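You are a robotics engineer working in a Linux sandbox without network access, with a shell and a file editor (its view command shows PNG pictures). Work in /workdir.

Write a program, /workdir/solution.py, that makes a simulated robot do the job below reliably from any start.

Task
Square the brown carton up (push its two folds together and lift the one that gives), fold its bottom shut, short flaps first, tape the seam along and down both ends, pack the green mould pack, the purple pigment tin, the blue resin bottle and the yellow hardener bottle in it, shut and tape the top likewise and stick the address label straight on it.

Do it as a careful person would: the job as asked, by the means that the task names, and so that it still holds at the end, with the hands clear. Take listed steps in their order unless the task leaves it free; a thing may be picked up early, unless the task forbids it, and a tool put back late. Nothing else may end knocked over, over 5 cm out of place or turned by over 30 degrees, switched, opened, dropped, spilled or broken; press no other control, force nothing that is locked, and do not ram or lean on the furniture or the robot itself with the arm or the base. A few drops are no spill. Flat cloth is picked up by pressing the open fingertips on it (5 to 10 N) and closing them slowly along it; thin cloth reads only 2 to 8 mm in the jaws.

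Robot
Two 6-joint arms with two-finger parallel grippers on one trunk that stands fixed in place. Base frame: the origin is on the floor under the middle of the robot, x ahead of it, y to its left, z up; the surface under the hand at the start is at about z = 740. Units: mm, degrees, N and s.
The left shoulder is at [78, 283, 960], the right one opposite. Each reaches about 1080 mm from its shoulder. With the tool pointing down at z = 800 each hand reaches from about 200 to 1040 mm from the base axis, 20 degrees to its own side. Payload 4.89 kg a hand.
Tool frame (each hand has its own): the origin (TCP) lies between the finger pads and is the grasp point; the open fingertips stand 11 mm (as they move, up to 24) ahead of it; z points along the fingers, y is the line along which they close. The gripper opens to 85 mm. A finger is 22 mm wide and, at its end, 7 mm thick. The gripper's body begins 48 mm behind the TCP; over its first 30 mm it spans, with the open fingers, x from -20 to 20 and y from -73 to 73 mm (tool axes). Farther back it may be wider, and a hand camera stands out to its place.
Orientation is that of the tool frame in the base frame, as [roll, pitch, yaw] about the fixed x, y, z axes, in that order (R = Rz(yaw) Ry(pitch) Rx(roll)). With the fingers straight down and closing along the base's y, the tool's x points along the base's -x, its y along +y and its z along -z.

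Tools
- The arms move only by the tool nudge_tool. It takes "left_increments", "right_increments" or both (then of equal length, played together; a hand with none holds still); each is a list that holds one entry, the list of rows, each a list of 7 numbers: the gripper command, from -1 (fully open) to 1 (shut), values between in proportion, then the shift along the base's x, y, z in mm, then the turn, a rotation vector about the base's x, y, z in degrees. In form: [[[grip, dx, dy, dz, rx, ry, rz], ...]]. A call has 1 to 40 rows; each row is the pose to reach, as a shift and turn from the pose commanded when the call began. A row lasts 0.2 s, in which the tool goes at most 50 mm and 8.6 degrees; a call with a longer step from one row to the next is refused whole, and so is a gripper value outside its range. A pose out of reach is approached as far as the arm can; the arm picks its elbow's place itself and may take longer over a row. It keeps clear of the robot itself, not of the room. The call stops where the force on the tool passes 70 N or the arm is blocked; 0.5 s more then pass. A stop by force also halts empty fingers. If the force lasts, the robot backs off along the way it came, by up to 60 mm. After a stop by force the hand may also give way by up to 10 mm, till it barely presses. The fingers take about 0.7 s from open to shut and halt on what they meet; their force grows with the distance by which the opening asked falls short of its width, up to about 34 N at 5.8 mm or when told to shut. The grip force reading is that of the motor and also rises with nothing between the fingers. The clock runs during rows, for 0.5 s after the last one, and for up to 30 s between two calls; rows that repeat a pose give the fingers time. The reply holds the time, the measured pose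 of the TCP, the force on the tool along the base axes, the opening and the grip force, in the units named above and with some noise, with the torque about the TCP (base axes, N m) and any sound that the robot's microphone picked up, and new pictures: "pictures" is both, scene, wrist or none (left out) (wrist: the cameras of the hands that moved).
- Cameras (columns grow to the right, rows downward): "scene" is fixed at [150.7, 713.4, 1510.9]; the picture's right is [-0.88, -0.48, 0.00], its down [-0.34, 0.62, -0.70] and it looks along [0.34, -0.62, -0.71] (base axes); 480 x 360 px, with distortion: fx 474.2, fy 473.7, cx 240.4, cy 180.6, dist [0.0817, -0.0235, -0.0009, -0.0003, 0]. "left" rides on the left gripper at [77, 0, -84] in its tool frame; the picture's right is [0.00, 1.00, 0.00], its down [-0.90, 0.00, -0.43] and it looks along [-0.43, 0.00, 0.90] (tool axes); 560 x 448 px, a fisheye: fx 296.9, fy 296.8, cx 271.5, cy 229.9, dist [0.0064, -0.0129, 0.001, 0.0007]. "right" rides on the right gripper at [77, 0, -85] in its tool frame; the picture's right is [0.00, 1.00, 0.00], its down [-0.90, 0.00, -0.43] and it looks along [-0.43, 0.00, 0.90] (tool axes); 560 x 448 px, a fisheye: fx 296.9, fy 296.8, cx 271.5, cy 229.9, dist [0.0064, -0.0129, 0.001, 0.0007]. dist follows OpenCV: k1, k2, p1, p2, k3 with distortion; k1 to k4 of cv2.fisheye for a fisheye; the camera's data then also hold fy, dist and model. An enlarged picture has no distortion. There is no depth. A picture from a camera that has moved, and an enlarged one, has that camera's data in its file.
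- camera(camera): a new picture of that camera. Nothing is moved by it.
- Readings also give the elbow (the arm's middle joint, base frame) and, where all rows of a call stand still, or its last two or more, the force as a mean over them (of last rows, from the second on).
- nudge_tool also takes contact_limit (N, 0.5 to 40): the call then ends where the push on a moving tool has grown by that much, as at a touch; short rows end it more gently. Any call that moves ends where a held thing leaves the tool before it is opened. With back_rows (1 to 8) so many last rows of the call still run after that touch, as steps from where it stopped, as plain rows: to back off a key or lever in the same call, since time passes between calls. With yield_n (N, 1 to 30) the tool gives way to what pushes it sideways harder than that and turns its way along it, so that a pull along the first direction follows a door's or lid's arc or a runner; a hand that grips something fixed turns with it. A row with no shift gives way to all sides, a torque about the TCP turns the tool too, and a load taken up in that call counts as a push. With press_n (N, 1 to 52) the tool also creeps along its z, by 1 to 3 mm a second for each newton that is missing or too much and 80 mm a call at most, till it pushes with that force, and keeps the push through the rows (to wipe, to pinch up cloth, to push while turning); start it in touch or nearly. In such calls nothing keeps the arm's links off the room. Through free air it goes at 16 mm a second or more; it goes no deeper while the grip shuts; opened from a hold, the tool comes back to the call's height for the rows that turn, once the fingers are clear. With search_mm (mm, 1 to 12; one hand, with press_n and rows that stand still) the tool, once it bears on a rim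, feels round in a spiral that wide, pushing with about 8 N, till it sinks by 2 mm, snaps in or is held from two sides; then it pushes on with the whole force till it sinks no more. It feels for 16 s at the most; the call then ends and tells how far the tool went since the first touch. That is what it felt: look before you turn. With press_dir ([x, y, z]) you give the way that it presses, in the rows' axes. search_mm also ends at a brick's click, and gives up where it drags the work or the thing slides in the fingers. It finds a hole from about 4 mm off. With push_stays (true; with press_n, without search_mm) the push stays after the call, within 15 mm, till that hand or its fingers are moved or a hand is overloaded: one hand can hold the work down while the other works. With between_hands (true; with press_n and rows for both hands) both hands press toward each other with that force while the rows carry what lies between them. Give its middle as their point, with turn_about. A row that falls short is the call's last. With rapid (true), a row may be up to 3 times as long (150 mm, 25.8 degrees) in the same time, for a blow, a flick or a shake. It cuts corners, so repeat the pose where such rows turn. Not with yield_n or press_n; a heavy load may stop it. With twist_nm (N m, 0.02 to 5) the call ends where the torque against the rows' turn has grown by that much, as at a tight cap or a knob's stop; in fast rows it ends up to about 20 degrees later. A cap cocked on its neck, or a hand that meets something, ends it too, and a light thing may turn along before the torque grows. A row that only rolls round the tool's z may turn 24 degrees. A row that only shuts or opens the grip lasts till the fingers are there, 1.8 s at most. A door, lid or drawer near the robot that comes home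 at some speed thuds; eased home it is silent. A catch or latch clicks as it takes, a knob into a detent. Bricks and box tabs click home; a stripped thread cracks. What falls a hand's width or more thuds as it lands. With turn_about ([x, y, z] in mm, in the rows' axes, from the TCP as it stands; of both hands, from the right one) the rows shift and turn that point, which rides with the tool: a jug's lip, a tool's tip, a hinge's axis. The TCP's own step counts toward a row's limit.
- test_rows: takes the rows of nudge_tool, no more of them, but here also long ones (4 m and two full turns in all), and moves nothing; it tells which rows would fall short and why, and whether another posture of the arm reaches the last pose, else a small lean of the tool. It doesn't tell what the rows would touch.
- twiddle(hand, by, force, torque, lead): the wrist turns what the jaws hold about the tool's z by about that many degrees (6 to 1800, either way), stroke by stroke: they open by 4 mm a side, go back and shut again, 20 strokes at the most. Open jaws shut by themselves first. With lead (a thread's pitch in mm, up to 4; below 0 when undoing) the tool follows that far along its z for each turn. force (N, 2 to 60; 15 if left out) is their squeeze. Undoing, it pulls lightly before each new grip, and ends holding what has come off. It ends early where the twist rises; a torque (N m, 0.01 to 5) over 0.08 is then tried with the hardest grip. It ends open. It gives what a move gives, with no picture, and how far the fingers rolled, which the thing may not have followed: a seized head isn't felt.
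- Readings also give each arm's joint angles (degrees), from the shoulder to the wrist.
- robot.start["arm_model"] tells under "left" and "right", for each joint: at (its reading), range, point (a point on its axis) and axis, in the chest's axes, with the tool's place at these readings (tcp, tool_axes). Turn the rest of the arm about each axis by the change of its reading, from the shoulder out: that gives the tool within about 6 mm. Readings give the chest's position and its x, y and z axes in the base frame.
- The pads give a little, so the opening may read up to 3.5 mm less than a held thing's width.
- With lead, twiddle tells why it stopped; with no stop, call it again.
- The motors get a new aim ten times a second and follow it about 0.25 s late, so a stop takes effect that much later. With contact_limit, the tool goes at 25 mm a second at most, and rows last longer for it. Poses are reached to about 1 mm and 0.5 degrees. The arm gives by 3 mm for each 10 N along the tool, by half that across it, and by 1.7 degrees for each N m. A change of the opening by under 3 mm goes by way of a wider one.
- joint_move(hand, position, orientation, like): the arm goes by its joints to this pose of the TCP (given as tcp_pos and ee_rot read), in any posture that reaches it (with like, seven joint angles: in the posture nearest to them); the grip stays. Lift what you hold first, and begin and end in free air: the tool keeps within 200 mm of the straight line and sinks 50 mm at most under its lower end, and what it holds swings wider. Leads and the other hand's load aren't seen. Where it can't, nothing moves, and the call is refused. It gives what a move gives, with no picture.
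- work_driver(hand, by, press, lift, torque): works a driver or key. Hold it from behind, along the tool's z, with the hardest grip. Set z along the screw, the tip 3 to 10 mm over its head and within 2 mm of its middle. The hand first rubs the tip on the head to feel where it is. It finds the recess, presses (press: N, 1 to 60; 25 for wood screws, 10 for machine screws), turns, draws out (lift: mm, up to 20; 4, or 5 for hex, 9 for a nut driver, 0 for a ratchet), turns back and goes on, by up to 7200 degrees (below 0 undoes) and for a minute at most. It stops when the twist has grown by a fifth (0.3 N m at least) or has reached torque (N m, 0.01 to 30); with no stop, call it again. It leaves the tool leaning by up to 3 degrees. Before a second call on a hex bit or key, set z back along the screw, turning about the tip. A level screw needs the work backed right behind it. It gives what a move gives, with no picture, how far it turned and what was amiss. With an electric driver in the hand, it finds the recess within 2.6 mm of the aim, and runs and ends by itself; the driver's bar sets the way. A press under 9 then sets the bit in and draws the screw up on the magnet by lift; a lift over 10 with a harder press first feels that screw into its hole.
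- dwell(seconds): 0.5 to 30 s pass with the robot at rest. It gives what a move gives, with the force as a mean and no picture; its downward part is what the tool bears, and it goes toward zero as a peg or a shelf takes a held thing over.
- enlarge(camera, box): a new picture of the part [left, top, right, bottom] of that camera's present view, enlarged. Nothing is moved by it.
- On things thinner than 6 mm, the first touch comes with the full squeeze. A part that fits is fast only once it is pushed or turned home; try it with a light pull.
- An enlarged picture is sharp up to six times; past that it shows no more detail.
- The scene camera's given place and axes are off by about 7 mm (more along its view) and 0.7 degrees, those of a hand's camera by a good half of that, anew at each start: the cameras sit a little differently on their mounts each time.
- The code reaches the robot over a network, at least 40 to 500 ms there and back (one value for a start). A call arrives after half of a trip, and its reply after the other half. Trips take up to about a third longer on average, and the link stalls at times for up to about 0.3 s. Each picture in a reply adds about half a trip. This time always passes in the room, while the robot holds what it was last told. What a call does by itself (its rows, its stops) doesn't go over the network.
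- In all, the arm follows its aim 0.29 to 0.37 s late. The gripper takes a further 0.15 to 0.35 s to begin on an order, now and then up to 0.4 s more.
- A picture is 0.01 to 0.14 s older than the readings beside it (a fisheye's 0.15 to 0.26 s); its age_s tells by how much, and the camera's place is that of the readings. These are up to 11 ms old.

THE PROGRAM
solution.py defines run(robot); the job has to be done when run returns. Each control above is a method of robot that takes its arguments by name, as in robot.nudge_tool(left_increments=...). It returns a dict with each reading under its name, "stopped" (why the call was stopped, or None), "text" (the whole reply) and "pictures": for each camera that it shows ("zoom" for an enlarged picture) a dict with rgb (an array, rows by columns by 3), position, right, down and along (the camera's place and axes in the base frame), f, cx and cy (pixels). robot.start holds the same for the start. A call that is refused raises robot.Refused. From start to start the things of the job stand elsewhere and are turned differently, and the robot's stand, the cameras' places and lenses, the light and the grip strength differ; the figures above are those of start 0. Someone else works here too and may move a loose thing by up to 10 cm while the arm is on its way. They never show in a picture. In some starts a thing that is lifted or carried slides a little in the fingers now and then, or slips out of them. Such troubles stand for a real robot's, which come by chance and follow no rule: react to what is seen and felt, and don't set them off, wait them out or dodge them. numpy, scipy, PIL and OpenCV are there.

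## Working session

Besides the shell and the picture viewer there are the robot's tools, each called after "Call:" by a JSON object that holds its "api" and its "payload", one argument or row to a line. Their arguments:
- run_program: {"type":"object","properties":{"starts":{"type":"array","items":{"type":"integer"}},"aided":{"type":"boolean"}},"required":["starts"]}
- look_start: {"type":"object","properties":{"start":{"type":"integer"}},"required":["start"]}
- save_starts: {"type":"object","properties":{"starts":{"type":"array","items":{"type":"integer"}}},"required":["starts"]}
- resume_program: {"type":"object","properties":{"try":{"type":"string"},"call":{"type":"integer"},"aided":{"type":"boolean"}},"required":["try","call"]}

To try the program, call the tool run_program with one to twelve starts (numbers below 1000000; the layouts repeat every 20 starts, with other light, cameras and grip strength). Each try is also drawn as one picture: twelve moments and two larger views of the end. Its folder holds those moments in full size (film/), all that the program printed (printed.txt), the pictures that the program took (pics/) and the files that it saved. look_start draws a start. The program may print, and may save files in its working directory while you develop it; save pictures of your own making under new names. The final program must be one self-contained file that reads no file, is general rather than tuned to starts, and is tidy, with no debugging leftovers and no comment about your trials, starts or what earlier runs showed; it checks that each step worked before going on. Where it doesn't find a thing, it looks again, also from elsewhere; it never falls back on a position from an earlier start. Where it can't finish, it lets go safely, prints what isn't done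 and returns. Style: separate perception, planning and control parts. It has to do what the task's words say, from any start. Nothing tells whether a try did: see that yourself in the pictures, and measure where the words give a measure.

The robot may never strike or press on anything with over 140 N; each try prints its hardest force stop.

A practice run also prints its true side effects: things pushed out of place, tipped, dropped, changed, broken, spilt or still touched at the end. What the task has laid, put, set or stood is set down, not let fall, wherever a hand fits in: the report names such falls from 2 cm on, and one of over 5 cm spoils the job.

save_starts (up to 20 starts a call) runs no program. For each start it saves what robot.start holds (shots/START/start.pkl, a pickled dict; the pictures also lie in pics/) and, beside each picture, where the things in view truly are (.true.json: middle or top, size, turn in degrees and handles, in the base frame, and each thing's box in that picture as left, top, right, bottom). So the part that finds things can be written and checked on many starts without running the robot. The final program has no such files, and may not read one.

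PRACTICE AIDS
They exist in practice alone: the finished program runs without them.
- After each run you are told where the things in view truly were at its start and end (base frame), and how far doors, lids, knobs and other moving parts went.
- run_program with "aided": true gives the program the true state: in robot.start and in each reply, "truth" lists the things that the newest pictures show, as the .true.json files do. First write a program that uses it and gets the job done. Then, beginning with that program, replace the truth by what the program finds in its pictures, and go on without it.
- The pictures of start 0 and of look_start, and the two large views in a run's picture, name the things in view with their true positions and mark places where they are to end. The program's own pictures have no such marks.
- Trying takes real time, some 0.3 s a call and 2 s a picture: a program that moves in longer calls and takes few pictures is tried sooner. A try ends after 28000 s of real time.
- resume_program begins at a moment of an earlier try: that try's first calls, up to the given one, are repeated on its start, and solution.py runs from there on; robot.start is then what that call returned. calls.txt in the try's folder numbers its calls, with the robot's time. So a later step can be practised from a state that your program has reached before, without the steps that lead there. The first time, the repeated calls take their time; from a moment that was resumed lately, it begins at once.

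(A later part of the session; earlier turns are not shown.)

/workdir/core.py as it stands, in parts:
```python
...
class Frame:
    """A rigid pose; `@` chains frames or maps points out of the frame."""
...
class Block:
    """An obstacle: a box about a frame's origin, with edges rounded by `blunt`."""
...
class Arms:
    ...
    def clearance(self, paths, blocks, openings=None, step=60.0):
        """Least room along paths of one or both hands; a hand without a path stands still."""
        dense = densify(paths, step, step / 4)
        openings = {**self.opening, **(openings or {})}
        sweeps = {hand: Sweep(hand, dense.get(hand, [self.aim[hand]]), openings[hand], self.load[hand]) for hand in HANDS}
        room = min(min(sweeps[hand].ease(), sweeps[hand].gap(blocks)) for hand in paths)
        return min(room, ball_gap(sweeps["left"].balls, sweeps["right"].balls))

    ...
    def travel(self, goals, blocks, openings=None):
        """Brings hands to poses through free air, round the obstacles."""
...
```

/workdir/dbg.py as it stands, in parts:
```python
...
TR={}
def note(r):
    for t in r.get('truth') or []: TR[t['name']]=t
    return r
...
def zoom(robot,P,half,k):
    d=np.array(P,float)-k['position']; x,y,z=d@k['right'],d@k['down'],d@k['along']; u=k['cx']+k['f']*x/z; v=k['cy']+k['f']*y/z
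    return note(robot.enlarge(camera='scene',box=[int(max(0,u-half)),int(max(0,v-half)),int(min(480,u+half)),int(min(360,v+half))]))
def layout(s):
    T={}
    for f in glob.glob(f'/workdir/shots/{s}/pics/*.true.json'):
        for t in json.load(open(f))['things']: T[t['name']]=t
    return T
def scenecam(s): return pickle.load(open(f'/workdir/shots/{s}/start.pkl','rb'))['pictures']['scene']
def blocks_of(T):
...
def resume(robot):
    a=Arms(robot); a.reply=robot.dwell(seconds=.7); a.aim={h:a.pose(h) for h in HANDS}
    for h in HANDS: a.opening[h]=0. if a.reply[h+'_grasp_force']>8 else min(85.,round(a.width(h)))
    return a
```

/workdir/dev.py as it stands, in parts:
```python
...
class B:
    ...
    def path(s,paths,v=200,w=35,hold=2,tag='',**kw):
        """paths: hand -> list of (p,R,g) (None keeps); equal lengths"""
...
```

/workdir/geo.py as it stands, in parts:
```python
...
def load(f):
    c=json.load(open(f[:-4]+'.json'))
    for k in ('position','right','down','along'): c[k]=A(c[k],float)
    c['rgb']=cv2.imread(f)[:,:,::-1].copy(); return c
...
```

```bash
cd /workdir; cat job.py; cat solution.py
```

```text
from dbg import *
import itertools
def square(a,F,blocks,dwell=0):
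    w=40; y=F.R[:,1]; dz={h:0 for h in HANDS}
    L=lambda yy,z,t=8: fingertip(F@(0,yy,z+dz['left']),F.R@rx(-t)@rz(-90)@DOWN,w,-1)
    R=lambda yy,z: fingertip(F@(0,yy,z+dz['right']),F.R@rx(8)@rz(-90)@DOWN,w,1)
    a.travel({'left':L(104,100),'right':R(-234,100)},blocks,{'left':w,'right':w})
    a.move({'left':[L(104,10)],'right':[R(-234,10)]})
    for h in HANDS:
        a.shift(h,-25*Z,contact_limit=3,speed=15); dz[h]=a.pose(h).p[2]-R(0,-dz['right']).p[2]-22*sin(8); a.shift(h,2*Z)
    print('dz',dz)
    a.move({'left':[L(104,3.6),L(96,3.6),L(84,3.6)],'right':[R(-234,8),R(-226,8),R(-214,8)]},speed=25,hold=1); show(a,'sq')
    l=[];r=[]
    for th,sq in((8,11),(14,10),(20,7),(30,3),(40,1),(50,0),(60,0),(70,0),(80,0),(90,0),(99,0),(107,0)):
        s=110*(1-cos(min(th,90))); t=np.interp(th,[55,107],[8,42]); z=.6+22*sin(t)+np.interp(th,[60,100],[0,4])
        l.append(L(96-s-sq+np.interp(th,[60,90],[0,2])-(z-4)*cos(max(th,70))/sin(max(th,70))*(th>65),z,t)); r.append(R(-95-s-132*cos(th)+sq,4+np.interp(th,[30,70,90,107],[134,132,130,129])*sin(th)))
    a.move({'left':l[:4],'right':r[:4]},speed=40); a.move({'left':l[4:],'right':r[4:]},speed=70,spin=20); show(a,'107'); angles(a.robot.camera(camera='scene'))
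    arc=lambda th,rr,lead=0:R(-95-s-rr*cos(th)+lead,4+rr*sin(th))
    a.move({'right':[arc(110,128,1)]})
    p=a.aim['left']; a.move({'left':[p+y*15+Z*10,p+y*60+Z*70,Frame(p.p+y*130+Z*220,L(0,0,25).R)]}); show(a,'left off',['right'])
    a.move({'right':[arc(116,129,4),arc(123,130,8),arc(129,131,10)]},speed=50); show(a,'129',['right'])
    print(a.follow({'right':[arc(142,131,10)]},speed=25,contact_limit=8)); show(a,'over',['right'])
    a.shift('right',0*Z,hold=dwell); show(a,'over',['right'])
    angles(a.robot.camera(camera='scene'))
    print(a.follow({'right':[arc(125,131,8),arc(115,132,6),arc(105,133,4),arc(95,135,2),arc(88,150),arc(88,180)]},speed=70))
def carry_paths(U0,U1,half,alpha,tilt,lift,size,spot=(0,0),w=60):
    """U: carton frame, y = squeeze axis toward the left hand"""
    def hand(h,U,gap):
        s=SIDE[h]; return U@fingertip(vec(spot[0],s*(half+gap),spot[1]),ry(alpha)@rx(-tilt*s)@rz(-90*s)@DOWN,w,-1)
    yaw=wrap(heading(U1.R[:,1])-heading(U0.R[:,1])); roll=rotvec(U0.R.T@rz(-yaw)@U1.R)[1]
    Us=[U0]
    for t in np.linspace(0,1,10):
        R=rz(yaw*t)@U0.R@ry(roll*t); p=U0.p+(U1.p-U0.p)*t; p[2]=TABLE+np.abs(R[2])@size/2+lift; Us.append(Frame(p,R))
    Us.append(U1+5*Z)
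    return dict(near={h:[hand(h,U0+90*Z,35),hand(h,U0,22)] for h in HANDS},squeeze={h:[hand(h,U0,-3.5)] for h in HANDS},
      carry={h:[hand(h,U,-3.5) for U in Us] for h in HANDS},down={h:[hand(h,U1+-1*Z,-3.5)] for h in HANDS},
      off={h:[hand(h,U1,8),hand(h,U1,22)] for h in HANDS},away={h:[hand(h,U1+120*Z,40)] for h in HANDS})
def whole(P): return {h:sum((p[h] for p in P.values()),[]) for h in HANDS}
def carry(a,P,blocks,U0,size):
    a.travel({h:p[0] for h,p in P['near'].items()},blocks+[Block(U0,size)],{h:60 for h in HANDS})
    a.move({h:p[1:] for h,p in P['near'].items()})
    a.move(P['squeeze'],speed=40,hold=2); show(a,'squeeze')
    a.move(P['carry'],speed=120,spin=28,hold=1); show(a,'carried')
    a.move(P['down'],speed=20,hold=1); show(a,'down'); angles(a.robot.camera(camera='scene'))
    a.move(P['off'],speed=60); a.move(P['away'])

def flap_pose(K,h,half,hinge,th,r,tilt,w,out=0):
    """K.y points to the left hand's flap"""
    s=SIDE[h]; R=rx(-tilt*s)@rz(-90*s)@DOWN; n=vec(0,s*cos(th),sin(th)); u=vec(0,-s*sin(th),cos(th)); base=vec(0,s*half,hinge)+n*3.5
    if th<-tilt: return K@fingertip(base+65*u+(65-r)*R[:,2]+out*R[:,0],R,w,-1)
    return K@fingertip(base+r*u+n*(out+11*abs(n@R[:,0])),R,w)
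def fold(a,K,half,hinge,last,r,tilt,w,blocks,dwell=10,look=None):
    P=lambda ths,out=0:{h:[flap_pose(K,h,half,hinge,th,r,tilt,w,out) for th in ths] for h in HANDS}
    p=P([0],20); a.travel({h:p[h][0]+50*Z for h in HANDS},blocks+[Block(K,(140,200,232) if half>80 else (200,140,232))],{h:w for h in HANDS}); a.move(p)
    for ths in ([0,15,30,45],[60,75,88],*([[100,110,120],[last]] if last>100 else [[last]])):
        a.move(P(ths),speed=50,hold=2); show(a,ths[-1]); angles(look())
    a.shift('left',0*Z,hold=dwell); show(a,'dwell')
    a.move(P(np.arange(last-15,50,-15)),speed=60); a.move({h:[a.aim[h]+110*Z+K.R[:,1]*SIDE[h]*40] for h in HANDS}); angles(look())
def close_long(a,K,blocks,look):
    box=Block(K,(200,140,232))
    R=rz(-90)@DOWN
    hold=lambda z:K@fingertip(vec(0,32,z),R,85)
    f=lambda h,th,out=0,t=50,r=45:flap_pose(K,h,65,51,th,r,t,60,out)
    a.travel({'left':hold(125),'right':f('right',0,25)+40*Z},blocks+[box],{'left':85,'right':60})
    a.move({'left':[hold(80),hold(43)],'right':[f('right',0,25),f('right',0,8)]},speed=60,hold=1); show(a,'hold'); angles(look())
    print(a.follow({'right':[f('right',th,0,50,r) for th,r in ((0,50),(15,50),(30,50),(45,50),(60,50),(75,50),(89,50))]},speed=50,contact_limit=15)); show(a,'first'); angles(look())
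    a.move({'left':[hold(135),f('left',0,25,35)+50*Z,f('left',0,15,35)]},openings={'left':60})
    print(a.follow({'left':[f('left',th,0,t,r) for th,t,r in ((0,35,50),(15,35,50),(30,35,50),(45,35,48),(60,35,46),(75,35,44),(90,35,42))]},speed=50,contact_limit=15)); 
    a.shift('left',0*Z,hold=10); show(a,'second'); angles(look())
    a.move({h:[a.aim[h]+25*Z+K.R[:,1]*SIDE[h]*10,a.aim[h]+120*Z+K.R[:,1]*SIDE[h]*60] for h in HANDS},speed=100); angles(look())
GUN_BALLS=np.vstack([Block(Frame((36.5,8,0)),(90,90,58)).balls(25),Block(Frame((-90,-18,0)),(125,22,34)).balls(),[(141,-51,z,13) for z in (-16,0,16)],[(100,-35,z,22) for z in (-8,8)]])
def with_load(F,balls): return np.column_stack([F@balls[:,:3],balls[:,3]])
def take_gun(a,G,blocks,tilt=15):
    P=G@Frame((-48,-18,0),ry(-tilt)@rz(180)@DOWN)
    a.travel({'left':Frame((450,600,1100),DOWN)},blocks)
    a.travel({'right':P+100*Z},blocks,{'right':60}); a.move({'right':[P]}); a.grip('right',0,5); show(a,'gun',['right'])
    tip=G@(141,-18,-29)
    a.move({'right':[Frame(tip+G.R@ry(t)@G.R.T@(P.p-tip),P.R) for t in (10,20,30,40)]+[P+200*Z+30*X]},speed=80,hold=3); show(a,'lift',['right'])
    r=note(a.robot.camera(camera='right')); t=TR['red tape gun']; print(t['tilt'],t['yaw'],a.pose('right').inverse()@t['centre'],a.pose('right').inverse()@t['handles'][0])
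ROLLER=vec(141.5,-51,0)
GRIP=Frame((-58.3,-18,-5.8),ry(-34)@rz(180)@DOWN)
def gun_at(K,x,z,tau,grip=GRIP,y=0):
    Q=rz(270)@ry(90)@rz(tau); return K@Frame(vec(x,y,z)-Q@ROLLER,Q)@grip
WEIGHT=vec(0,0,-4.0); KAPPA=4.3e-5
def grip_from_truth(a):
    note(a.robot.camera(camera='right')); t=TR['red tape gun']; I=a.pose('right').inverse()
    c,h=I@t['centre'],I@t['handles'][0]; d=c-h; ang=np.degrees(np.arctan2(d[2],d[0]))
    R=ry(-ang)@rz(180)@DOWN; p=vec(-90.5,-18,0)-R@vec(h[0],0,h[2]); print('grip',ang,p); return Frame(p,R)
class Taper:
    def __init__(s,a,K,grip): s.a,s.K,s.grip=a,K,grip; s.off=np.zeros(3)
    def give(s,P,f):
        G=P@s.grip.inverse(); r=G@ROLLER-P.p; z=P.R[:,2]; F=f+WEIGHT
        return .15*F+.15*(F@z)*z+KAPPA*np.cross(np.cross(r,f)+np.cross(G@(36.5,8,0)-P.p,WEIGHT),r)
    def pose(s,x,z,tau,phi,N):
        """roller centre at x,z; phi: normal's angle, 0 up, 90 far"""
        P=gun_at(s.K,x,z,tau,s.grip)+s.off; n=s.K.R@vec(sin(phi),0,cos(phi)); return P+-s.give(P,N*n)
    def roll(s,way,speed=30,learn=True,tag=''):
        s.a.move({'right':[s.pose(*w) for w in way]},speed=speed,spin=20,hold=3)
        x,z,tau,phi,N=way[-1]; n=s.K.R@vec(sin(phi),0,cos(phi)); got=(s.a.force('right')-WEIGHT)@n; P=s.a.aim['right']
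        c=(s.give(P,n)-s.give(P,0*n))@n
        if learn: s.off=s.off+n*(got-N)*c
        rc=s.K.inverse()@(s.a.pose('right')@s.grip.inverse()@ROLLER)
        print(tag,way[-1],'got %.1f'%got,'F',s.a.force('right')-WEIGHT,'T',np.array2string(s.a.torque('right'),precision=2),'o',s.a.width('right'),'off',s.off,'roller',rc,'c %.2f'%c)
        return got
def splay(a,K,blocks,last=110,look=None):
    def P(h,ph,r=48,out=0):
        s=SIDE[h]; R=rx(-15*s)@rz(-90*s)@DOWN; u=vec(0,s*sin(ph),cos(ph)); m=vec(0,-s*cos(ph),sin(ph))
        return K@fingertip(vec(0,s*65,51)+r*u+m*(out+11*abs(m@R[:,0])),R,60)
    p={h:P(h,0,48,12) for h in HANDS}
    print(a.clearance({h:[p[h]] for h in HANDS},blocks,{h:60 for h in HANDS}))
    a.travel({h:p[h]+50*Z for h in HANDS},blocks+[Block(K,(200,140,232))],{h:60 for h in HANDS}); a.move({h:[p[h]] for h in HANDS})
    for phs in ([0,15,30,45],[60,75,90],[100,last]):
        print(a.follow({h:[P(h,ph) for ph in phs] for h in HANDS},speed=50,hold=2)); show(a,phs[-1]); angles(look())
    a.move({h:[P(h,ph) for ph in (90,75,60)]+[P(h,50,48,10),P(h,50,48,10)+80*Z] for h in HANDS},speed=80); angles(look())

def carton_blocks(K,short=0,long=0):
    B=[]
    for k in range(4):
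        half,width,hinge,th=((95,130,47,short),(65,190,51,long))[k%2]; F=K@Frame(R=rz(90*k))
        B+=[Block(F@Frame((half+1.75,0,(hinge-53)/2)),(3.5,width+7,hinge+53)),Block(F@Frame((half,0,hinge),ry(-th))@Frame((1.75,0,32.5)),(3.5,width,65))]
    return B
def pack(a,K,blocks,P,height,width,depth,spot,lean,look):
    """P: frame at the thing's foot"""
    w=width+16; rel=fingertip(vec(0,0,height-depth+3),rx(8 if lean else 3)@rz(-90)@DOWN,width)
    box=Block(K+30*Z,(200,260,170)); CB=carton_blocks(K,0,-56)
    opts=[P@Frame(R=rz(y))@rel for y in range(0,360,90 if width>50 else 15)]
    g,sc=best_of(opts,lambda g:a.clearance({'right':[g+120*Z,g]},blocks+CB,{'right':w})-abs(joints_for('right',g.p,g.R)[5])*.02); print('pick',sc)
    a.travel({'right':g+120*Z},blocks+[box],{'right':w}); a.move({'right':[g]}); a.grip('right',0,3); show(a,'grip',['right'])
    a.load['right']=with_load(rel.inverse(),Block(Frame((0,0,height/2)),(width,width,height)).balls())
    a.shift('right',130*Z,hold=2); show(a,'lift',['right'])
    edge=vec(-np.sign(lean)*width/2,0,0)
    at=lambda z,dx=0:K@Frame(vec(spot[0]+dx,spot[1],-46+z)+edge,ry(-lean))@Frame(-edge)@rel
    way=[at(185,-spot[0]*.5),at(60,-spot[0]*.2),at(8)]
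    print('room',a.clearance({'right':way+[at(0)]},CB,{'right':width+10},20))
    a.travel({'right':way[0]},blocks+[box]); a.move({'right':way[1:]},speed=120,hold=2); show(a,'in',['right'])
    print(a.shift('right',-16*Z,contact_limit=3,speed=15)); show(a,'down',['right']); print('z',a.pose('right').p-at(0).p)
    a.load['right']=None; a.grip('right',width+10,2); p=a.aim['right']
    a.move({'right':[p+p.R[:,2]*-(depth+8),way[0]]}); r=note(a.robot.camera(camera='right')); angles(r)
def tape(a,K,G,B,look):
    box=Block(K,(200,140,232)); low=Block(K+-32*Z,(200,140,168)); W,H=98.5,53
    take_gun(a,G,B+[box]); grip=grip_from_truth(a); a.load['right']=with_load(grip.inverse(),GUN_BALLS)
    t=Taper(a,K,grip)
    a.travel({'right':t.pose(140,60,-5,90,0)},B+[box])
    hold=lambda x,z,w,p=-10:K@fingertip(vec(x,0,z),ry(p)@DOWN,w)
    a.travel({'left':hold(-55,130,85)},B+[box],{'left':85})
    a.move({'left':[hold(-55,85,85)]},speed=60); show(a,'hold',['left'])
    for z,w in ((78,70),(68,56),(58,44)): a.move({'left':[hold(-55,z,w)]},speed=60,openings={'left':w})
    a.move({'left':[hold(-55,49,44)]},speed=30,hold=2); show(a,'hold',['left']); angles(look(0))
    a.move({'right':[t.pose(125,0,-5,90,0)]})
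    t.roll([(W+12,0,-5,90,4)],speed=15); t.roll([(W+12,25,-5,90,4.5)])
    arc=lambda sx,phis,tau,N:[(sx*W+12*sin(p),H+12*cos(p),tau,p,N) for p in phis]
    t.roll([(W+12,H-6,-5,90,4.5)]+arc(1,(90,60,30,0),-5,4)+[(88,H+12,-5,0,6)],speed=20)
    t.roll([(40,H+12,10,0,8)])
    a.move({'left':[hold(-55,70,44),hold(-70,120,44),hold(-70,120,44)+250*Y+150*Z]})
    t.roll([(0,H+12,25,0,7)]); t.roll([(-40,H+12,42,0,6)]); t.roll([(-80,H+12,58,0,5)])
    a.travel({'left':hold(60,80,44,0)},B+[low]); a.move({'left':[hold(60,48,44,0)]},speed=30,hold=2); show(a,'hold',['left'])
    t.roll([(-92,H+12,58,0,4.5)],learn=False)
    t.roll([(-104,H+12,58,0,0),(-112,58,58,0,0),(-116,46,58,0,0),(-116,31,58,0,0),(-W-12,31,58,-90,3)],speed=20)
    t.roll([(-W-12,12,58,-90,4.5)]); t.roll([(-W-12,-3,58,-90,4.5)])
    for tau in (44,38,32):
        t.roll([(-W-12,-3,tau,-90,3)],learn=False)
        if a.reply.get('heard'): print('heard',tau,a.reply['heard']); break
    t.roll([(-W-40,-3,tau+5,-90,0)],learn=False); look(-90)
    a.move({'left':[a.aim['left']+60*Z]}); a.travel({'left':Frame((450,600,1100),DOWN)},B+[low])
    P=G@Frame((-48,-18,0),ry(-15)@rz(180)@DOWN)
    a.travel({'right':P+150*Z},B+[low]); flat=G@grip; tip=G@(141,-18,-29)
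    tilt=lambda t:Frame(tip,G.R@ry(t)@G.R.T)@(flat+-tip)
    a.move({'right':[tilt(22)+20*Z]},speed=100); a.move({'right':[Frame(tilt(t).p,P.R)+2*Z for t in (22,15,8,1)]},speed=50,hold=1); show(a,'back',['right'])
    a.load['right']=None; a.grip('right',60); a.shift('right',100*Z)
import sys; sys.path.insert(0,'/workdir')
from job import *
def run(robot):
    a=resume(robot); k=scenecam(3); T=layout(3); Bd=blocks_of(T); Bd.pop('red tape gun'); B=[b for n,b in Bd.items() if n.split()[-1] not in ('pack','tin','bottle')]
    K=Frame((488.5,25,792.5),rz(0)); look=lambda x=0:zoom(robot,K.p+50*Z+x*X,50,k); box=Block(K,(200,150,232))
    P=lambda ths,out=0:{h:[flap_pose(K,h,65,51,th,np.interp(th,[30,84],[50,40]),30,60,out) for th in ths] for h in HANDS}
    p=P([18],12); a.travel({h:p[h][0]+40*Z+SIDE[h]*40*Y for h in HANDS},B+[box],{h:60 for h in HANDS}); a.move(p)
    print(a.follow(P([20,30,45,60,75,85,93]),speed=50,hold=2)); show(a,93); angles(look()); a.reply=robot.dwell(seconds=8); angles(look())
    a.move(P([75,60,45,30,20]),speed=70); a.move({h:[a.aim[h]+100*Z+K.R[:,1]*SIDE[h]*80] for h in HANDS}); angles(look())
    tape(a,K,Frame((501,265,769),rz(4)),B,look)
    a.travel({'right':Frame((450,-250,1050),DOWN)},B+[box]); angles(look())
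```

```bash
cd /workdir; cat m.py geo.py; python3 m.py v/a.png 3 1 runs/038_start3/pics/{401,417,437,447}_zoom.png runs/038_start3/pics/408_right.png; cat v/truth.txt | head -60
```

```text
import sys
from PIL import Image, ImageDraw
# usage: m.py out cols scale files...
out,cols,sc=sys.argv[1],int(sys.argv[2]),float(sys.argv[3])
ims=[(f,Image.open(f).convert('RGB')) for f in sys.argv[4:]]
ims=[(f,i.resize((int(i.width*sc),int(i.height*sc)),Image.LANCZOS)) for f,i in ims]
w=max(i.width for f,i in ims);h=max(i.height for f,i in ims)
W=Image.new('RGB',(w*cols,h*((len(ims)+cols-1)//cols)))
d=ImageDraw.Draw(W)
for k,(f,i) in enumerate(ims):
    W.paste(i,(w*(k%cols),h*(k//cols))); d.text((w*(k%cols)+3,h*(k//cols)+3),f.split('/')[-1],fill=(255,255,0))
W.save(out)
from dev import *
def load(f):
    c=json.load(open(f[:-4]+'.json'))
    for k in ('position','right','down','along'): c[k]=A(c[k],float)
    c['rgb']=cv2.imread(f)[:,:,::-1].copy(); return c
def proj(c,P):
    d=P-c['position']; x,y,z=d@c['right'],d@c['down'],d@c['along']
    m=c.get('model')
    if m=='fisheye':
        r=np.hypot(x,y)+1e-9; t=np.arctan2(r,z); k=c['dist']; t=t*(1+k[0]*t**2+k[1]*t**4+k[2]*t**6+k[3]*t**8); x,y=t*x/r,t*y/r
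    else:
        x,y=x/z,y/z
        if m=='radial':
            k=c['dist']; r2=x*x+y*y; s=1+k[0]*r2+k[1]*r2*r2; x,y=x*s+2*k[2]*x*y+k[3]*(r2+2*x*x),y*s+k[2]*(r2+2*y*y)+2*k[3]*x*y
    return np.stack([c['cx']+c['f']*x,c['cy']+c.get('fy',c['f'])*y],-1)
def ray(c,u,v):
    x,y=(u-c['cx'])/c['f'],(v-c['cy'])/c.get('fy',c['f']); z=1
    if c.get('model')=='fisheye':
        r=np.hypot(x,y); t=r; k=c['dist']
        for i in range(5): t=r/(1+k[0]*t**2+k[1]*t**4+k[2]*t**6+k[3]*t**8)
        x,y,z=np.sin(t)*x/r,np.sin(t)*y/r,np.cos(t)
    return unit(x*c['right']+y*c['down']+z*c['along'])
def onz(c,u,v,z):
    d=ray(c,u,v); return c['position']+d*(z-c['position'][2])/d[2]
def tri(obs):
    M=np.zeros((3,3)); b=np.zeros(3)
    for c,u,v in obs:
        d=ray(c,u,v); N=np.eye(3)-np.outer(d,d); M+=N; b+=N@c['position']
    return np.linalg.solve(M,b)
def ortho(c,O,ex,ey,xr,yr,s,grid=10):
    xs=np.arange(xr[0],xr[1],1/s); ys=np.arange(yr[1],yr[0],-1/s)
    P=A(O,float)+xs[None,:,None]*A(ex,float)+ys[:,None,None]*A(ey,float); uv=proj(c,P).astype(np.float32)
    im=cv2.remap(c['rgb'],uv[...,0],uv[...,1],cv2.INTER_CUBIC)
    if grid:
        for x in range(int(np.ceil(xr[0]/grid))*grid,xr[1],grid):
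            for y in range(int(np.ceil(yr[0]/grid))*grid,yr[1],grid): cv2.circle(im,(int((x-xr[0])*s),int((yr[1]-y)*s)),2 if x%50==0 and y%50==0 else 1,(0,255,255) if x and y else (255,0,0),-1)
    return im
def save(f,im): cv2.imwrite(f,im[:,:,::-1])
== brown carton 18
   0 {'centre': [426.0, 125.0, 742.0], 'size': [190.0, 101.0, 4.0], 'yaw': -96.0, 'tilt': 0, 'foot_top_z': [740.0, 743.0]}
   1 {'centre': [447.0, 82.0, 742.0], 'size': [190.0, 101.0, 4.0], 'yaw': -90.0, 'tilt': 0, 'foot_top_z': [740.0, 743.0]}
   2 {'centre': [531.0, 69.0, 742.0], 'size': [190.0, 101.0, 4.0], 'yaw': -175.0, 'tilt': 0, 'foot_top_z': [740.0, 743.0]}
   3 {'centre': [484.0, 70.0, 742.0], 'size': [190.0, 101.0, 4.0], 'yaw': -93.0, 'tilt': 0, 'foot_top_z': [740.0, 743.0]}
   4 {'centre': [441.0, 20.0, 742.0], 'size': [190.0, 101.0, 4.0], 'yaw': -106.0, 'tilt': 0, 'foot_top_z': [740.0, 743.0]}
   5 {'centre': [495.0, 154.0, 742.0], 'size': [190.0, 101.0, 4.0], 'yaw': -84.0, 'tilt': 0, 'foot_top_z': [740.0, 743.0]}
   6 {'centre': [452.0, -28.0, 742.0], 'size': [190.0, 101.0, 4.0], 'yaw': -125.0, 'tilt': 0, 'foot_top_z': [740.0, 743.0]}
   7 {'centre': [353.0, 8.0, 742.0], 'size': [190.0, 101.0, 4.0], 'yaw': -76.0, 'tilt': 0, 'foot_top_z': [740.0, 743.0]}
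   8 {'centre': [442.0, 194.0, 742.0], 'size': [190.0, 101.0, 4.0], 'yaw': -93.0, 'tilt': 0, 'foot_top_z': [740.0, 743.0]}
   9 {'centre': [401.0, 133.0, 742.0], 'size': [190.0, 101.0, 4.0], 'yaw': -125.0, 'tilt': 0, 'foot_top_z': [740.0, 743.0]}
   10 {'centre': [474.0, 111.0, 742.0], 'size': [190.0, 101.0, 4.0], 'yaw': -87.0, 'tilt': 0, 'foot_top_z': [740.0, 743.0]}
   11 {'centre': [679.0, 92.0, 742.0], 'size': [190.0, 101.0, 4.0], 'yaw': -82.0, 'tilt': 0, 'foot_top_z': [740.0, 743.0]}
   13 {'centre': [522.0, 211.0, 742.0], 'size': [190.0, 101.0, 4.0], 'yaw': -84.0, 'tilt': 0, 'foot_top_z': [740.0, 743.0]}
   14 {'centre': [392.0, 197.0, 742.0], 'size': [190.0, 101.0, 4.0], 'yaw': -113.0, 'tilt': 0, 'foot_top_z': [740.0, 743.0]}
   15 {'centre': [531.0, 115.0, 742.0], 'size': [190.0, 101.0, 4.0], 'yaw': -62.0, 'tilt': 0, 'foot_top_z': [740.0, 743.0]}
   17 {'centre': [504.0, 107.0, 742.0], 'size': [190.0, 101.0, 4.0], 'yaw': -101.0, 'tilt': 0, 'foot_top_z': [740.0, 743.0]}
   18 {'centre': [498.0, 145.0, 742.0], 'size': [190.0, 101.0, 4.0], 'yaw': -71.0, 'tilt': 0, 'foot_top_z': [740.0, 743.0]}
   19 {'centre': [451.0, 26.0, 742.0], 'size': [190.0, 101.0, 4.0], 'yaw': -84.0, 'tilt': 0, 'foot_top_z': [740.0, 743.0]}
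== green mould pack 20
   0 {'centre': [290.0, -169.0, 761.0], 'size': [55.0, 55.0, 42.0], 'yaw': -87.0, 'tilt': 0, 'foot_top_z': [740.0, 782.0]}
   1 {'centre': [417.0, -212.0, 761.0], 'size': [55.0, 55.0, 42.0], 'yaw': 111.0, 'tilt': 0, 'foot_top_z': [740.0, 782.0]}
   2 {'centre': [449.0, -122.0, 761.0], 'size': [55.0, 55.0, 42.0], 'yaw': 175.0, 'tilt': 0, 'foot_top_z': [740.0, 782.0]}
   3 {'centre': [357.0, -225.0, 761.0], 'size': [55.0, 55.0, 42.0], 'yaw': -91.0, 'tilt': 0, 'foot_top_z': [740.0, 782.0]}
   4 {'centre': [390.0, -250.0, 761.0], 'size': [55.0, 55.0, 42.0], 'yaw': -125.0, 'tilt': 0, 'foot_top_z': [740.0, 782.0]}
   5 {'centre': [448.0, -148.0, 761.0], 'size': [55.0, 55.0, 42.0], 'yaw': -98.0, 'tilt': 0, 'foot_top_z': [740.0, 782.0]}
   6 {'centre': [574.0, -193.0, 761.0], 'size': [55.0, 55.0, 42.0], 'yaw': 1.0, 'tilt': 0, 'foot_top_z': [740.0, 782.0]}
   7 {'centre': [411.0, -268.0, 761.0], 'size': [55.0, 55.0, 42.0], 'yaw': -83.0, 'tilt': 0, 'foot_top_z': [740.0, 782.0]}
   8 {'centre': [293.0, -125.0, 761.0], 'size': [55.0, 55.0, 42.0], 'yaw': -169.0, 'tilt': 0, 'foot_top_z': [740.0, 782.0]}
   9 {'centre': [342.0, -155.0, 761.0], 'size': [55.0, 55.0, 42.0], 'yaw': 23.0, 'tilt': 0, 'foot_top_z': [740.0, 782.0]}
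   10 {'centre': [665.0, -31.0, 761.0], 'size': [55.0, 55.0, 42.0], 'yaw': 99.0, 'tilt': 0, 'foot_top_z': [740.0, 782.0]}
   11 {'centre': [701.0, -196.0, 761.0], 'size': [55.0, 55.0, 42.0], 'yaw': -93.0, 'tilt': 0, 'foot_top_z': [740.0, 782.0]}
   12 {'centre': [430.0, -161.0, 761.0], 'size': [55.0, 55.0, 42.0], 'yaw': 30.0, 'tilt': 0, 'foot_top_z': [740.0, 782.0]}
   13 {'centre': [367.0, -32.0, 761.0], 'size': [55.0, 55.0, 42.0], 'yaw': -60.0, 'tilt': 0, 'foot_top_z': [740.0, 782.0]}
   14 {'centre': [351.0, -91.0, 761.0], 'size': [55.0, 55.0, 42.0], 'yaw': -99.0, 'tilt': 0, 'foot_top_z': [740.0, 782.0]}
   15 {'centre': [482.0, -159.0, 761.0], 'size': [55.0, 55.0, 42.0], 'yaw': -86.0, 'tilt': 0, 'foot_top_z': [740.0, 782.0]}
   16 {'centre': [725.0, -134.0, 761.0], 'size': [55.0, 55.0, 42.0], 'yaw': -34.0, 'tilt': 0, 'foot_top_z': [740.0, 782.0]}
   17 {'centre': [359.0, -163.0, 761.0], 'size': [55.0, 55.0, 42.0], 'yaw': 109.0, 'tilt': 0, 'foot_top_z': [740.0, 782.0]}
   18 {'centre': [589.0, -123.0, 761.0], 'size': [55.0, 55.0, 42.0], 'yaw': 168.0, 'tilt': 0, 'foot_top_z': [740.0, 782.0]}
   19 {'centre': [480.0, -241.0, 761.0], 'size': [55.0, 55.0, 42.0], 'yaw': 111.0, 'tilt': 0, 'foot_top_z': [740.0, 782.0]}
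== brown carton inside 20
   0 {'top': [381.0, 129.0, 808.0], 'size': [178.0, 118.0], 'yaw': -96.0}
   1 {'top': [402.0, 82.0, 808.0], 'size': [178.0, 118.0], 'yaw': -90.0}
   2 {'top': [527.0, 113.0, 808.0], 'size': [178.0, 118.0], 'yaw': -175.0}
   3 {'top': [440.0, 72.0, 808.0], 'size': [178.0, 118.0], 'yaw': -93.0}
   4 {'top': [398.0, 32.0, 808.0], 'size': [178.0, 118.0], 'yaw': -106.0}
   5 {'top': [450.0, 149.0, 808.0], 'size': [178.0, 118.0], 'yaw': -84.0}
   6 {'top': [416.0, -2.0, 808.0], 'size': [178.0, 118.0], 'yaw': -125.0}
   7 {'top': [310.0, -3.0, 808.0], 'size': [178.0, 118.0], 'yaw': -76.0}
   8 {'top': [397.0, 196.0, 808.0], 'size': [178.0, 118.0], 'yaw': -93.0}
   9 {'top': [364.0, 159.0, 808.0], 'size': [178.0, 118.0], 'yaw': -125.0}
   10 {'top': [429.0, 109.0, 808.0], 'size': [178.0, 118.0], 'yaw': -87.0}
   11 {'top': [635.0, 86.0, 808.0], 'size': [178.0, 118.0], 'yaw': -82.0}
   12 {'top': [502.0, 137.0, 808.0], 'size': [178.0, 118.0], 'yaw': -108.0}
   13 {'top': [478.0, 206.0, 808.0], 'size': [178.0, 118.0], 'yaw': -84.0}
   14 {'top': [351.0, 215.0, 808.0], 'size': [178.0, 118.0], 'yaw': -113.0}
   15 {'top': [491.0, 94.0, 808.0], 'size': [178.0, 118.0], 'yaw': -62.0}
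   16 {'top': [594.0, 123.0, 808.0], 'size': [178.0, 118.0], 'yaw': -105.0}
   17 {'top': [460.0, 116.0, 808.0], 'size': [178.0, 118.0], 'yaw': -101.0}
   18 {'top': [456.0, 130.0, 808.0], 'size': [178.0, 118.0], 'yaw': -71.0}
```

View /workdir/v/a.png

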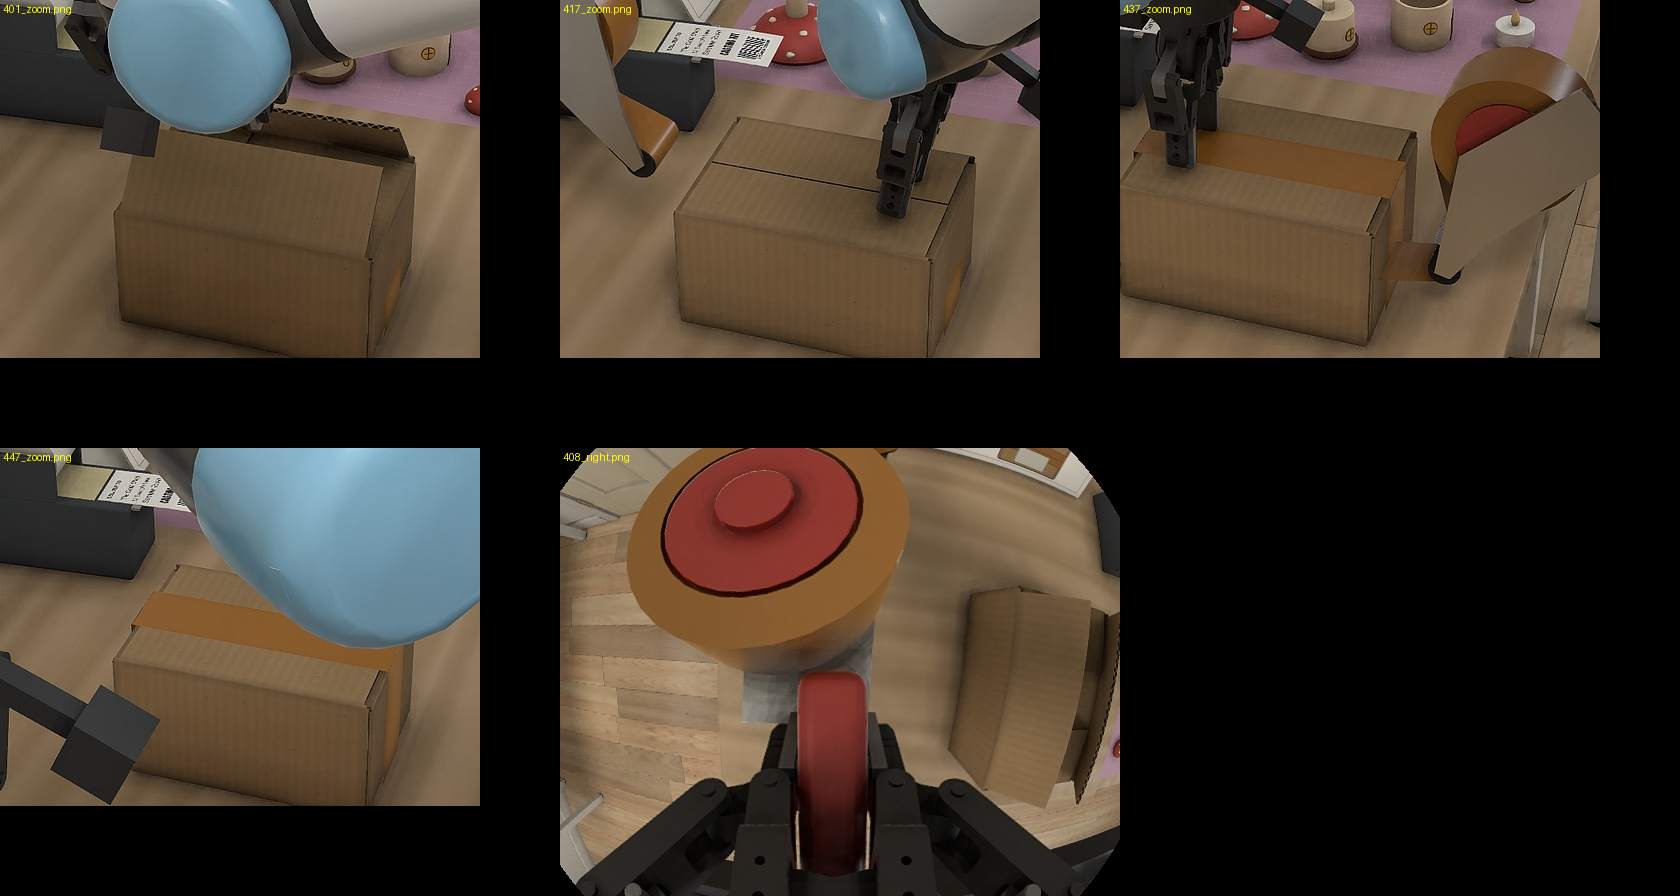

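```bash
cd /workdir; grep -n "==" v/truth.txt; grep -A21 "== .*label" v/truth.txt | cut -c1-220; python3 - <<'E'
import json,glob
for f in glob.glob('shots/3/pics/*.true.json'):
    d=json.load(open(f)); print(f,[k for k in d if k!='things'])
    for t in d['things']:
        if 'label' in t['name']: print(t)
E
```

```text
1:== brown carton 18
20:== green mould pack 20
41:== brown carton inside 20
62:== purple pigment tin 20
83:== blue resin bottle 20
104:== yellow hardener bottle 20
125:== address label 20
146:== label feeder 16
163:== red cottage roof 18
164:== carton leaflet 13
178:== upper cottage storey 19
179:== red tape gun 20
200:== brown carton right top flap 3
204:== brown carton back top flap 9
214:== lower cottage storey 13
215:== door lever 2
216:== brown carton left top flap 11
228:== garden base 4
229:== garden leaflet 6
230:== brown carton left bottom flap 7
238:== brown carton front bottom flap 4
243:== brown carton left wall 10
254:== red turret top 7
255:== battery tea light 3
256:== brown carton front top flap 5
262:== brown carton right wall 3
266:== brown carton right bottom flap 1
268:== brown carton back bottom flap 3
272:== brown carton back wall 2
275:== light switch rocker 2
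276:== fir tree 1
== address label 20
   0 {'centre': [568.0, -120.0, 815.0], 'size': [54.0, 100.0, 0.0], 'yaw': -90.0, 'tilt': 0, 'foot_top_z': [813.0, 816.0]}
   1 {'centre': [649.0, -198.0, 815.0], 'size': [54.0, 100.0, 0.0], 'yaw': -106.0, 'tilt': 0, 'foot_top_z': [813.0, 816.0]}
   2 {'centre': [687.0, -88.0, 815.0], 'size': [54.0, 100.0, 0.0], 'yaw': -90.0, 'tilt': 0, 'foot_top_z': [813.0, 816.0]}
   3 {'centre': [655.0, -194.0, 815.0], 'size': [54.0, 100.0, 0.0], 'yaw': -86.0, 'tilt': 0, 'foot_top_z': [813.0, 816.0]}
   4 {'centre': [615.0, -259.0, 815.0], 'size': [54.0, 100.0, 0.0], 'yaw': -101.0, 'tilt': 0, 'foot_top_z': [813.0, 816.0]}
   5 {'centre': [680.0, -104.0, 815.0], 'size': [54.0, 100.0, 0.0], 'yaw': -96.0, 'tilt': 0, 'foot_top_z': [813.0, 816.0]}
   6 {'centre': [616.0, -237.0, 815.0], 'size': [54.0, 100.0, 0.0], 'yaw': -79.0, 'tilt': 0, 'foot_top_z': [813.0, 816.0]}
   7 {'centre': [614.0, -210.0, 815.0], 'size': [54.0, 100.0, 0.0], 'yaw': -102.0, 'tilt': 0, 'foot_top_z': [813.0, 816.0]}
   8 {'centre': [602.0, -93.0, 815.0], 'size': [54.0, 100.0, 0.0], 'yaw': -90.0, 'tilt': 0, 'foot_top_z': [813.0, 816.0]}
   9 {'centre': [561.0, -178.0, 815.0], 'size': [54.0, 100.0, 0.0], 'yaw': -77.0, 'tilt': 0, 'foot_top_z': [813.0, 816.0]}
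   10 {'centre': [644.0, -118.0, 815.0], 'size': [54.0, 100.0, 0.0], 'yaw': -94.0, 'tilt': 0, 'foot_top_z': [813.0, 816.0]}
   11 {'centre': [904.0, 32.0, 815.0], 'size': [54.0, 100.0, 0.0], 'yaw': -67.0, 'tilt': 0, 'foot_top_z': [813.0, 816.0]}
   12 {'centre': [663.0, -141.0, 815.0], 'size': [54.0, 100.0, 0.0], 'yaw': -80.0, 'tilt': 0, 'foot_top_z': [813.0, 816.0]}
   13 {'centre': [676.0, -18.0, 815.0], 'size': [54.0, 100.0, 0.0], 'yaw': -119.0, 'tilt': 0, 'foot_top_z': [813.0, 816.0]}
   14 {'centre': [619.0, -78.0, 815.0], 'size': [54.0, 100.0, 0.0], 'yaw': -91.0, 'tilt': 0, 'foot_top_z': [813.0, 816.0]}
   15 {'centre': [567.0, -153.0, 815.0], 'size': [54.0, 100.0, 0.0], 'yaw': -95.0, 'tilt': 0, 'foot_top_z': [813.0, 816.0]}
   16 {'centre': [896.0, 44.0, 815.0], 'size': [54.0, 100.0, 0.0], 'yaw': -36.0, 'tilt': 0, 'foot_top_z': [813.0, 816.0]}
   17 {'centre': [659.0, -142.0, 815.0], 'size': [54.0, 100.0, 0.0], 'yaw': -80.0, 'tilt': 0, 'foot_top_z': [813.0, 816.0]}
   18 {'centre': [717.0, -49.0, 815.0], 'size': [54.0, 100.0, 0.0], 'yaw': -109.0, 'tilt': 0, 'foot_top_z': [813.0, 816.0]}
   19 {'centre': [677.0, -258.0, 815.0], 'size': [54.0, 100.0, 0.0], 'yaw': -94.0, 'tilt': 0, 'foot_top_z': [813.0, 816.0]}
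== label feeder 16
   0 {'centre': [648.0, -119.0, 808.0], 'size': [72.0, 140.0, 136.0], 'yaw': -90.0, 'tilt': 0, 'foot_top_z': [740.0, 876.0]}
   1 {'centre': [726.0, -220.0, 808.0], 'size': [72.0, 140.0, 136.0], 'yaw': -106.0, 'tilt': 0, 'foot_top_z': [740.0, 876.0]}
   2 {'centre': [767.0, -88.0, 808.0], 'size': [72.0, 140.0, 136.0], 'yaw': -90.0, 'tilt': 0, 'foot_top_z': [740.0, 876.0]}
   3 {'centre': [735.0, -189.0, 808.0], 'size': [72.0, 140.0, 136.0], 'yaw': -86.0, 'tilt': 0, 'foot_top_z': [740.0, 876.0]}
   4 {'centre': [694.0, -274.0, 808.0], 'size': [72.0, 140.0, 136.0], 'yaw': -101.0, 'tilt': 0, 'foot_top_z': [740.0, 876.0]}
   5 {'centre': [759.0, -113.0, 808.0], 'size': [72.0, 140.0, 136.0], 'yaw': -96.0, 'tilt': 0, 'foot_top_z': [740.0, 876.0]}
   6 {'centre': [695.0, -222.0, 808.0], 'size': [72.0, 140.0, 136.0], 'yaw': -79.0, 'tilt': 0, 'foot_top_z': [740.0, 876.0]}
   8 {'centre': [682.0, -93.0, 808.0], 'size': [72.0, 140.0, 136.0], 'yaw': -90.0, 'tilt': 0, 'foot_top_z': [740.0, 876.0]}
   9 {'centre': [639.0, -160.0, 808.0], 'size': [72.0, 140.0, 136.0], 'yaw': -77.0, 'tilt': 0, 'foot_top_z': [740.0, 876.0]}
   10 {'centre': [723.0, -123.0, 808.0], 'size': [72.0, 140.0, 136.0], 'yaw': -94.0, 'tilt': 0, 'foot_top_z': [740.0, 876.0]}
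   12 {'centre': [742.0, -127.0, 808.0], 'size': [72.0, 140.0, 136.0], 'yaw': -80.0, 'tilt': 0, 'foot_top_z': [740.0, 876.0]}
   13 {'centre': [746.0, -56.0, 808.0], 'size': [72.0, 140.0, 136.0], 'yaw': -119.0, 'tilt': 0, 'foot_top_z': [740.0, 876.0]}
   14 {'centre': [699.0, -80.0, 808.0], 'size': [72.0, 140.0, 136.0], 'yaw': -91.0, 'tilt': 0, 'foot_top_z': [740.0, 876.0]}
   15 {'centre': [647.0, -160.0, 808.0], 'size': [72.0, 140.0, 136.0], 'yaw': -95.0, 'tilt': 0, 'foot_top_z': [740.0, 876.0]}
   18 {'centre': [793.0, -75.0, 808.0], 'size': [72.0, 140.0, 136.0], 'yaw': -109.0, 'tilt': 0, 'foot_top_z': [740.0, 876.0]}
   19 {'centre': [757.0, -264.0, 808.0], 'size': [72.0, 140.0, 136.0], 'yaw': -94.0, 'tilt': 0, 'foot_top_z': [740.0, 876.0]}
== red cottage roof 18
== carton leaflet 13
   0 {'centre': [737.0, 196.0, 873.0], 'size': [420.0, 193.0, 265.0], 'yaw': -88.0, 'tilt': 0, 'foot_top_z': [740.0, 1005.0]}
   1 {'centre': [811.0, 110.0, 873.0], 'size': [420.0, 193.0, 265.0], 'yaw': -88.0, 'tilt': 0, 'foot_top_z': [740.0, 1005.0]}
   4 {'centre': [726.0, 38.0, 873.0], 'size': [420.0, 193.0, 265.0], 'yaw': -93.0, 'tilt': 0, 'foot_top_z': [740.0, 1005.0]}
shots/3/pics/000_scene.true.json ['time_s']
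{'name': 'address label', 'centre': [655.0, -194.0, 815.0], 'size': [54.0, 100.0, 0.0], 'yaw': -86.0, 'tilt': 0, 'foot_top_z': [813.0, 816.0], 'box': [209, 143, 244, 156]}
{'name': 'label feeder', 'centre': [735.0, -189.0, 808.0], 'size': [72.0, 140.0, 136.0], 'yaw': -86.0, 'tilt': 0, 'foot_top_z': [740.0, 876.0], 'box': [179, 126, 227, 174]}
shots/3/pics/000_right.true.json ['time_s']
{'name': 'address label', 'centre': [655.0, -194.0, 815.0], 'size': [54.0, 100.0, 0.0], 'yaw': -86.0, 'tilt': 0, 'foot_top_z': [813.0, 816.0], 'box': [361, 176, 411, 258]}
{'name': 'label feeder', 'centre': [735.0, -189.0, 808.0], 'size': [72.0, 140.0, 136.0], 'yaw': -86.0, 'tilt': 0, 'foot_top_z': [740.0, 876.0], 'box': [338, 210, 414, 337]}
shots/3/pics/000_left.true.json ['time_s']
{'name': 'address label', 'centre': [655.0, -194.0, 815.0], 'size': [54.0, 100.0, 0.0], 'yaw': -86.0, 'tilt': 0, 'foot_top_z': [813.0, 816.0], 'box': [-2, 193, 33, 251]}
{'name': 'label feeder', 'centre': [735.0, -189.0, 808.0], 'size': [72.0, 140.0, 136.0], 'yaw': -86.0, 'tilt': 0, 'foot_top_z': [740.0, 876.0], 'box': [5, 215, 78, 317]}
```

```bash
cd /workdir; cat > solution.py <<'E'
import sys; sys.path.insert(0,'/workdir')
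from job import *
def run(robot):
    a=resume(robot); k=scenecam(3); T=layout(3); Bd=blocks_of(T); B=[b for n,b in Bd.items() if n.split()[-1] not in ('pack','tin','bottle')]
    K=Frame((489.5,23.5,792.5),rz(0)); box=Block(K,(200,140,110))
    zoom(robot,(640,-194,815),35,k)
    for P in (Frame((620,-194,930),ry(25)@DOWN),Frame((540,-194,880),ry(-25)@rz(180)@DOWN),Frame((520,-194,850),ry(-50)@rz(180)@DOWN)):
        print(a.clearance({'right':[P]},B+[box]))
        a.travel({'right':P},B+[box]); r=note(robot.camera(camera='right'))
    for n,t in TR.items():
        if 'label' in n: print(t)
E
```

```text
(no output)
```

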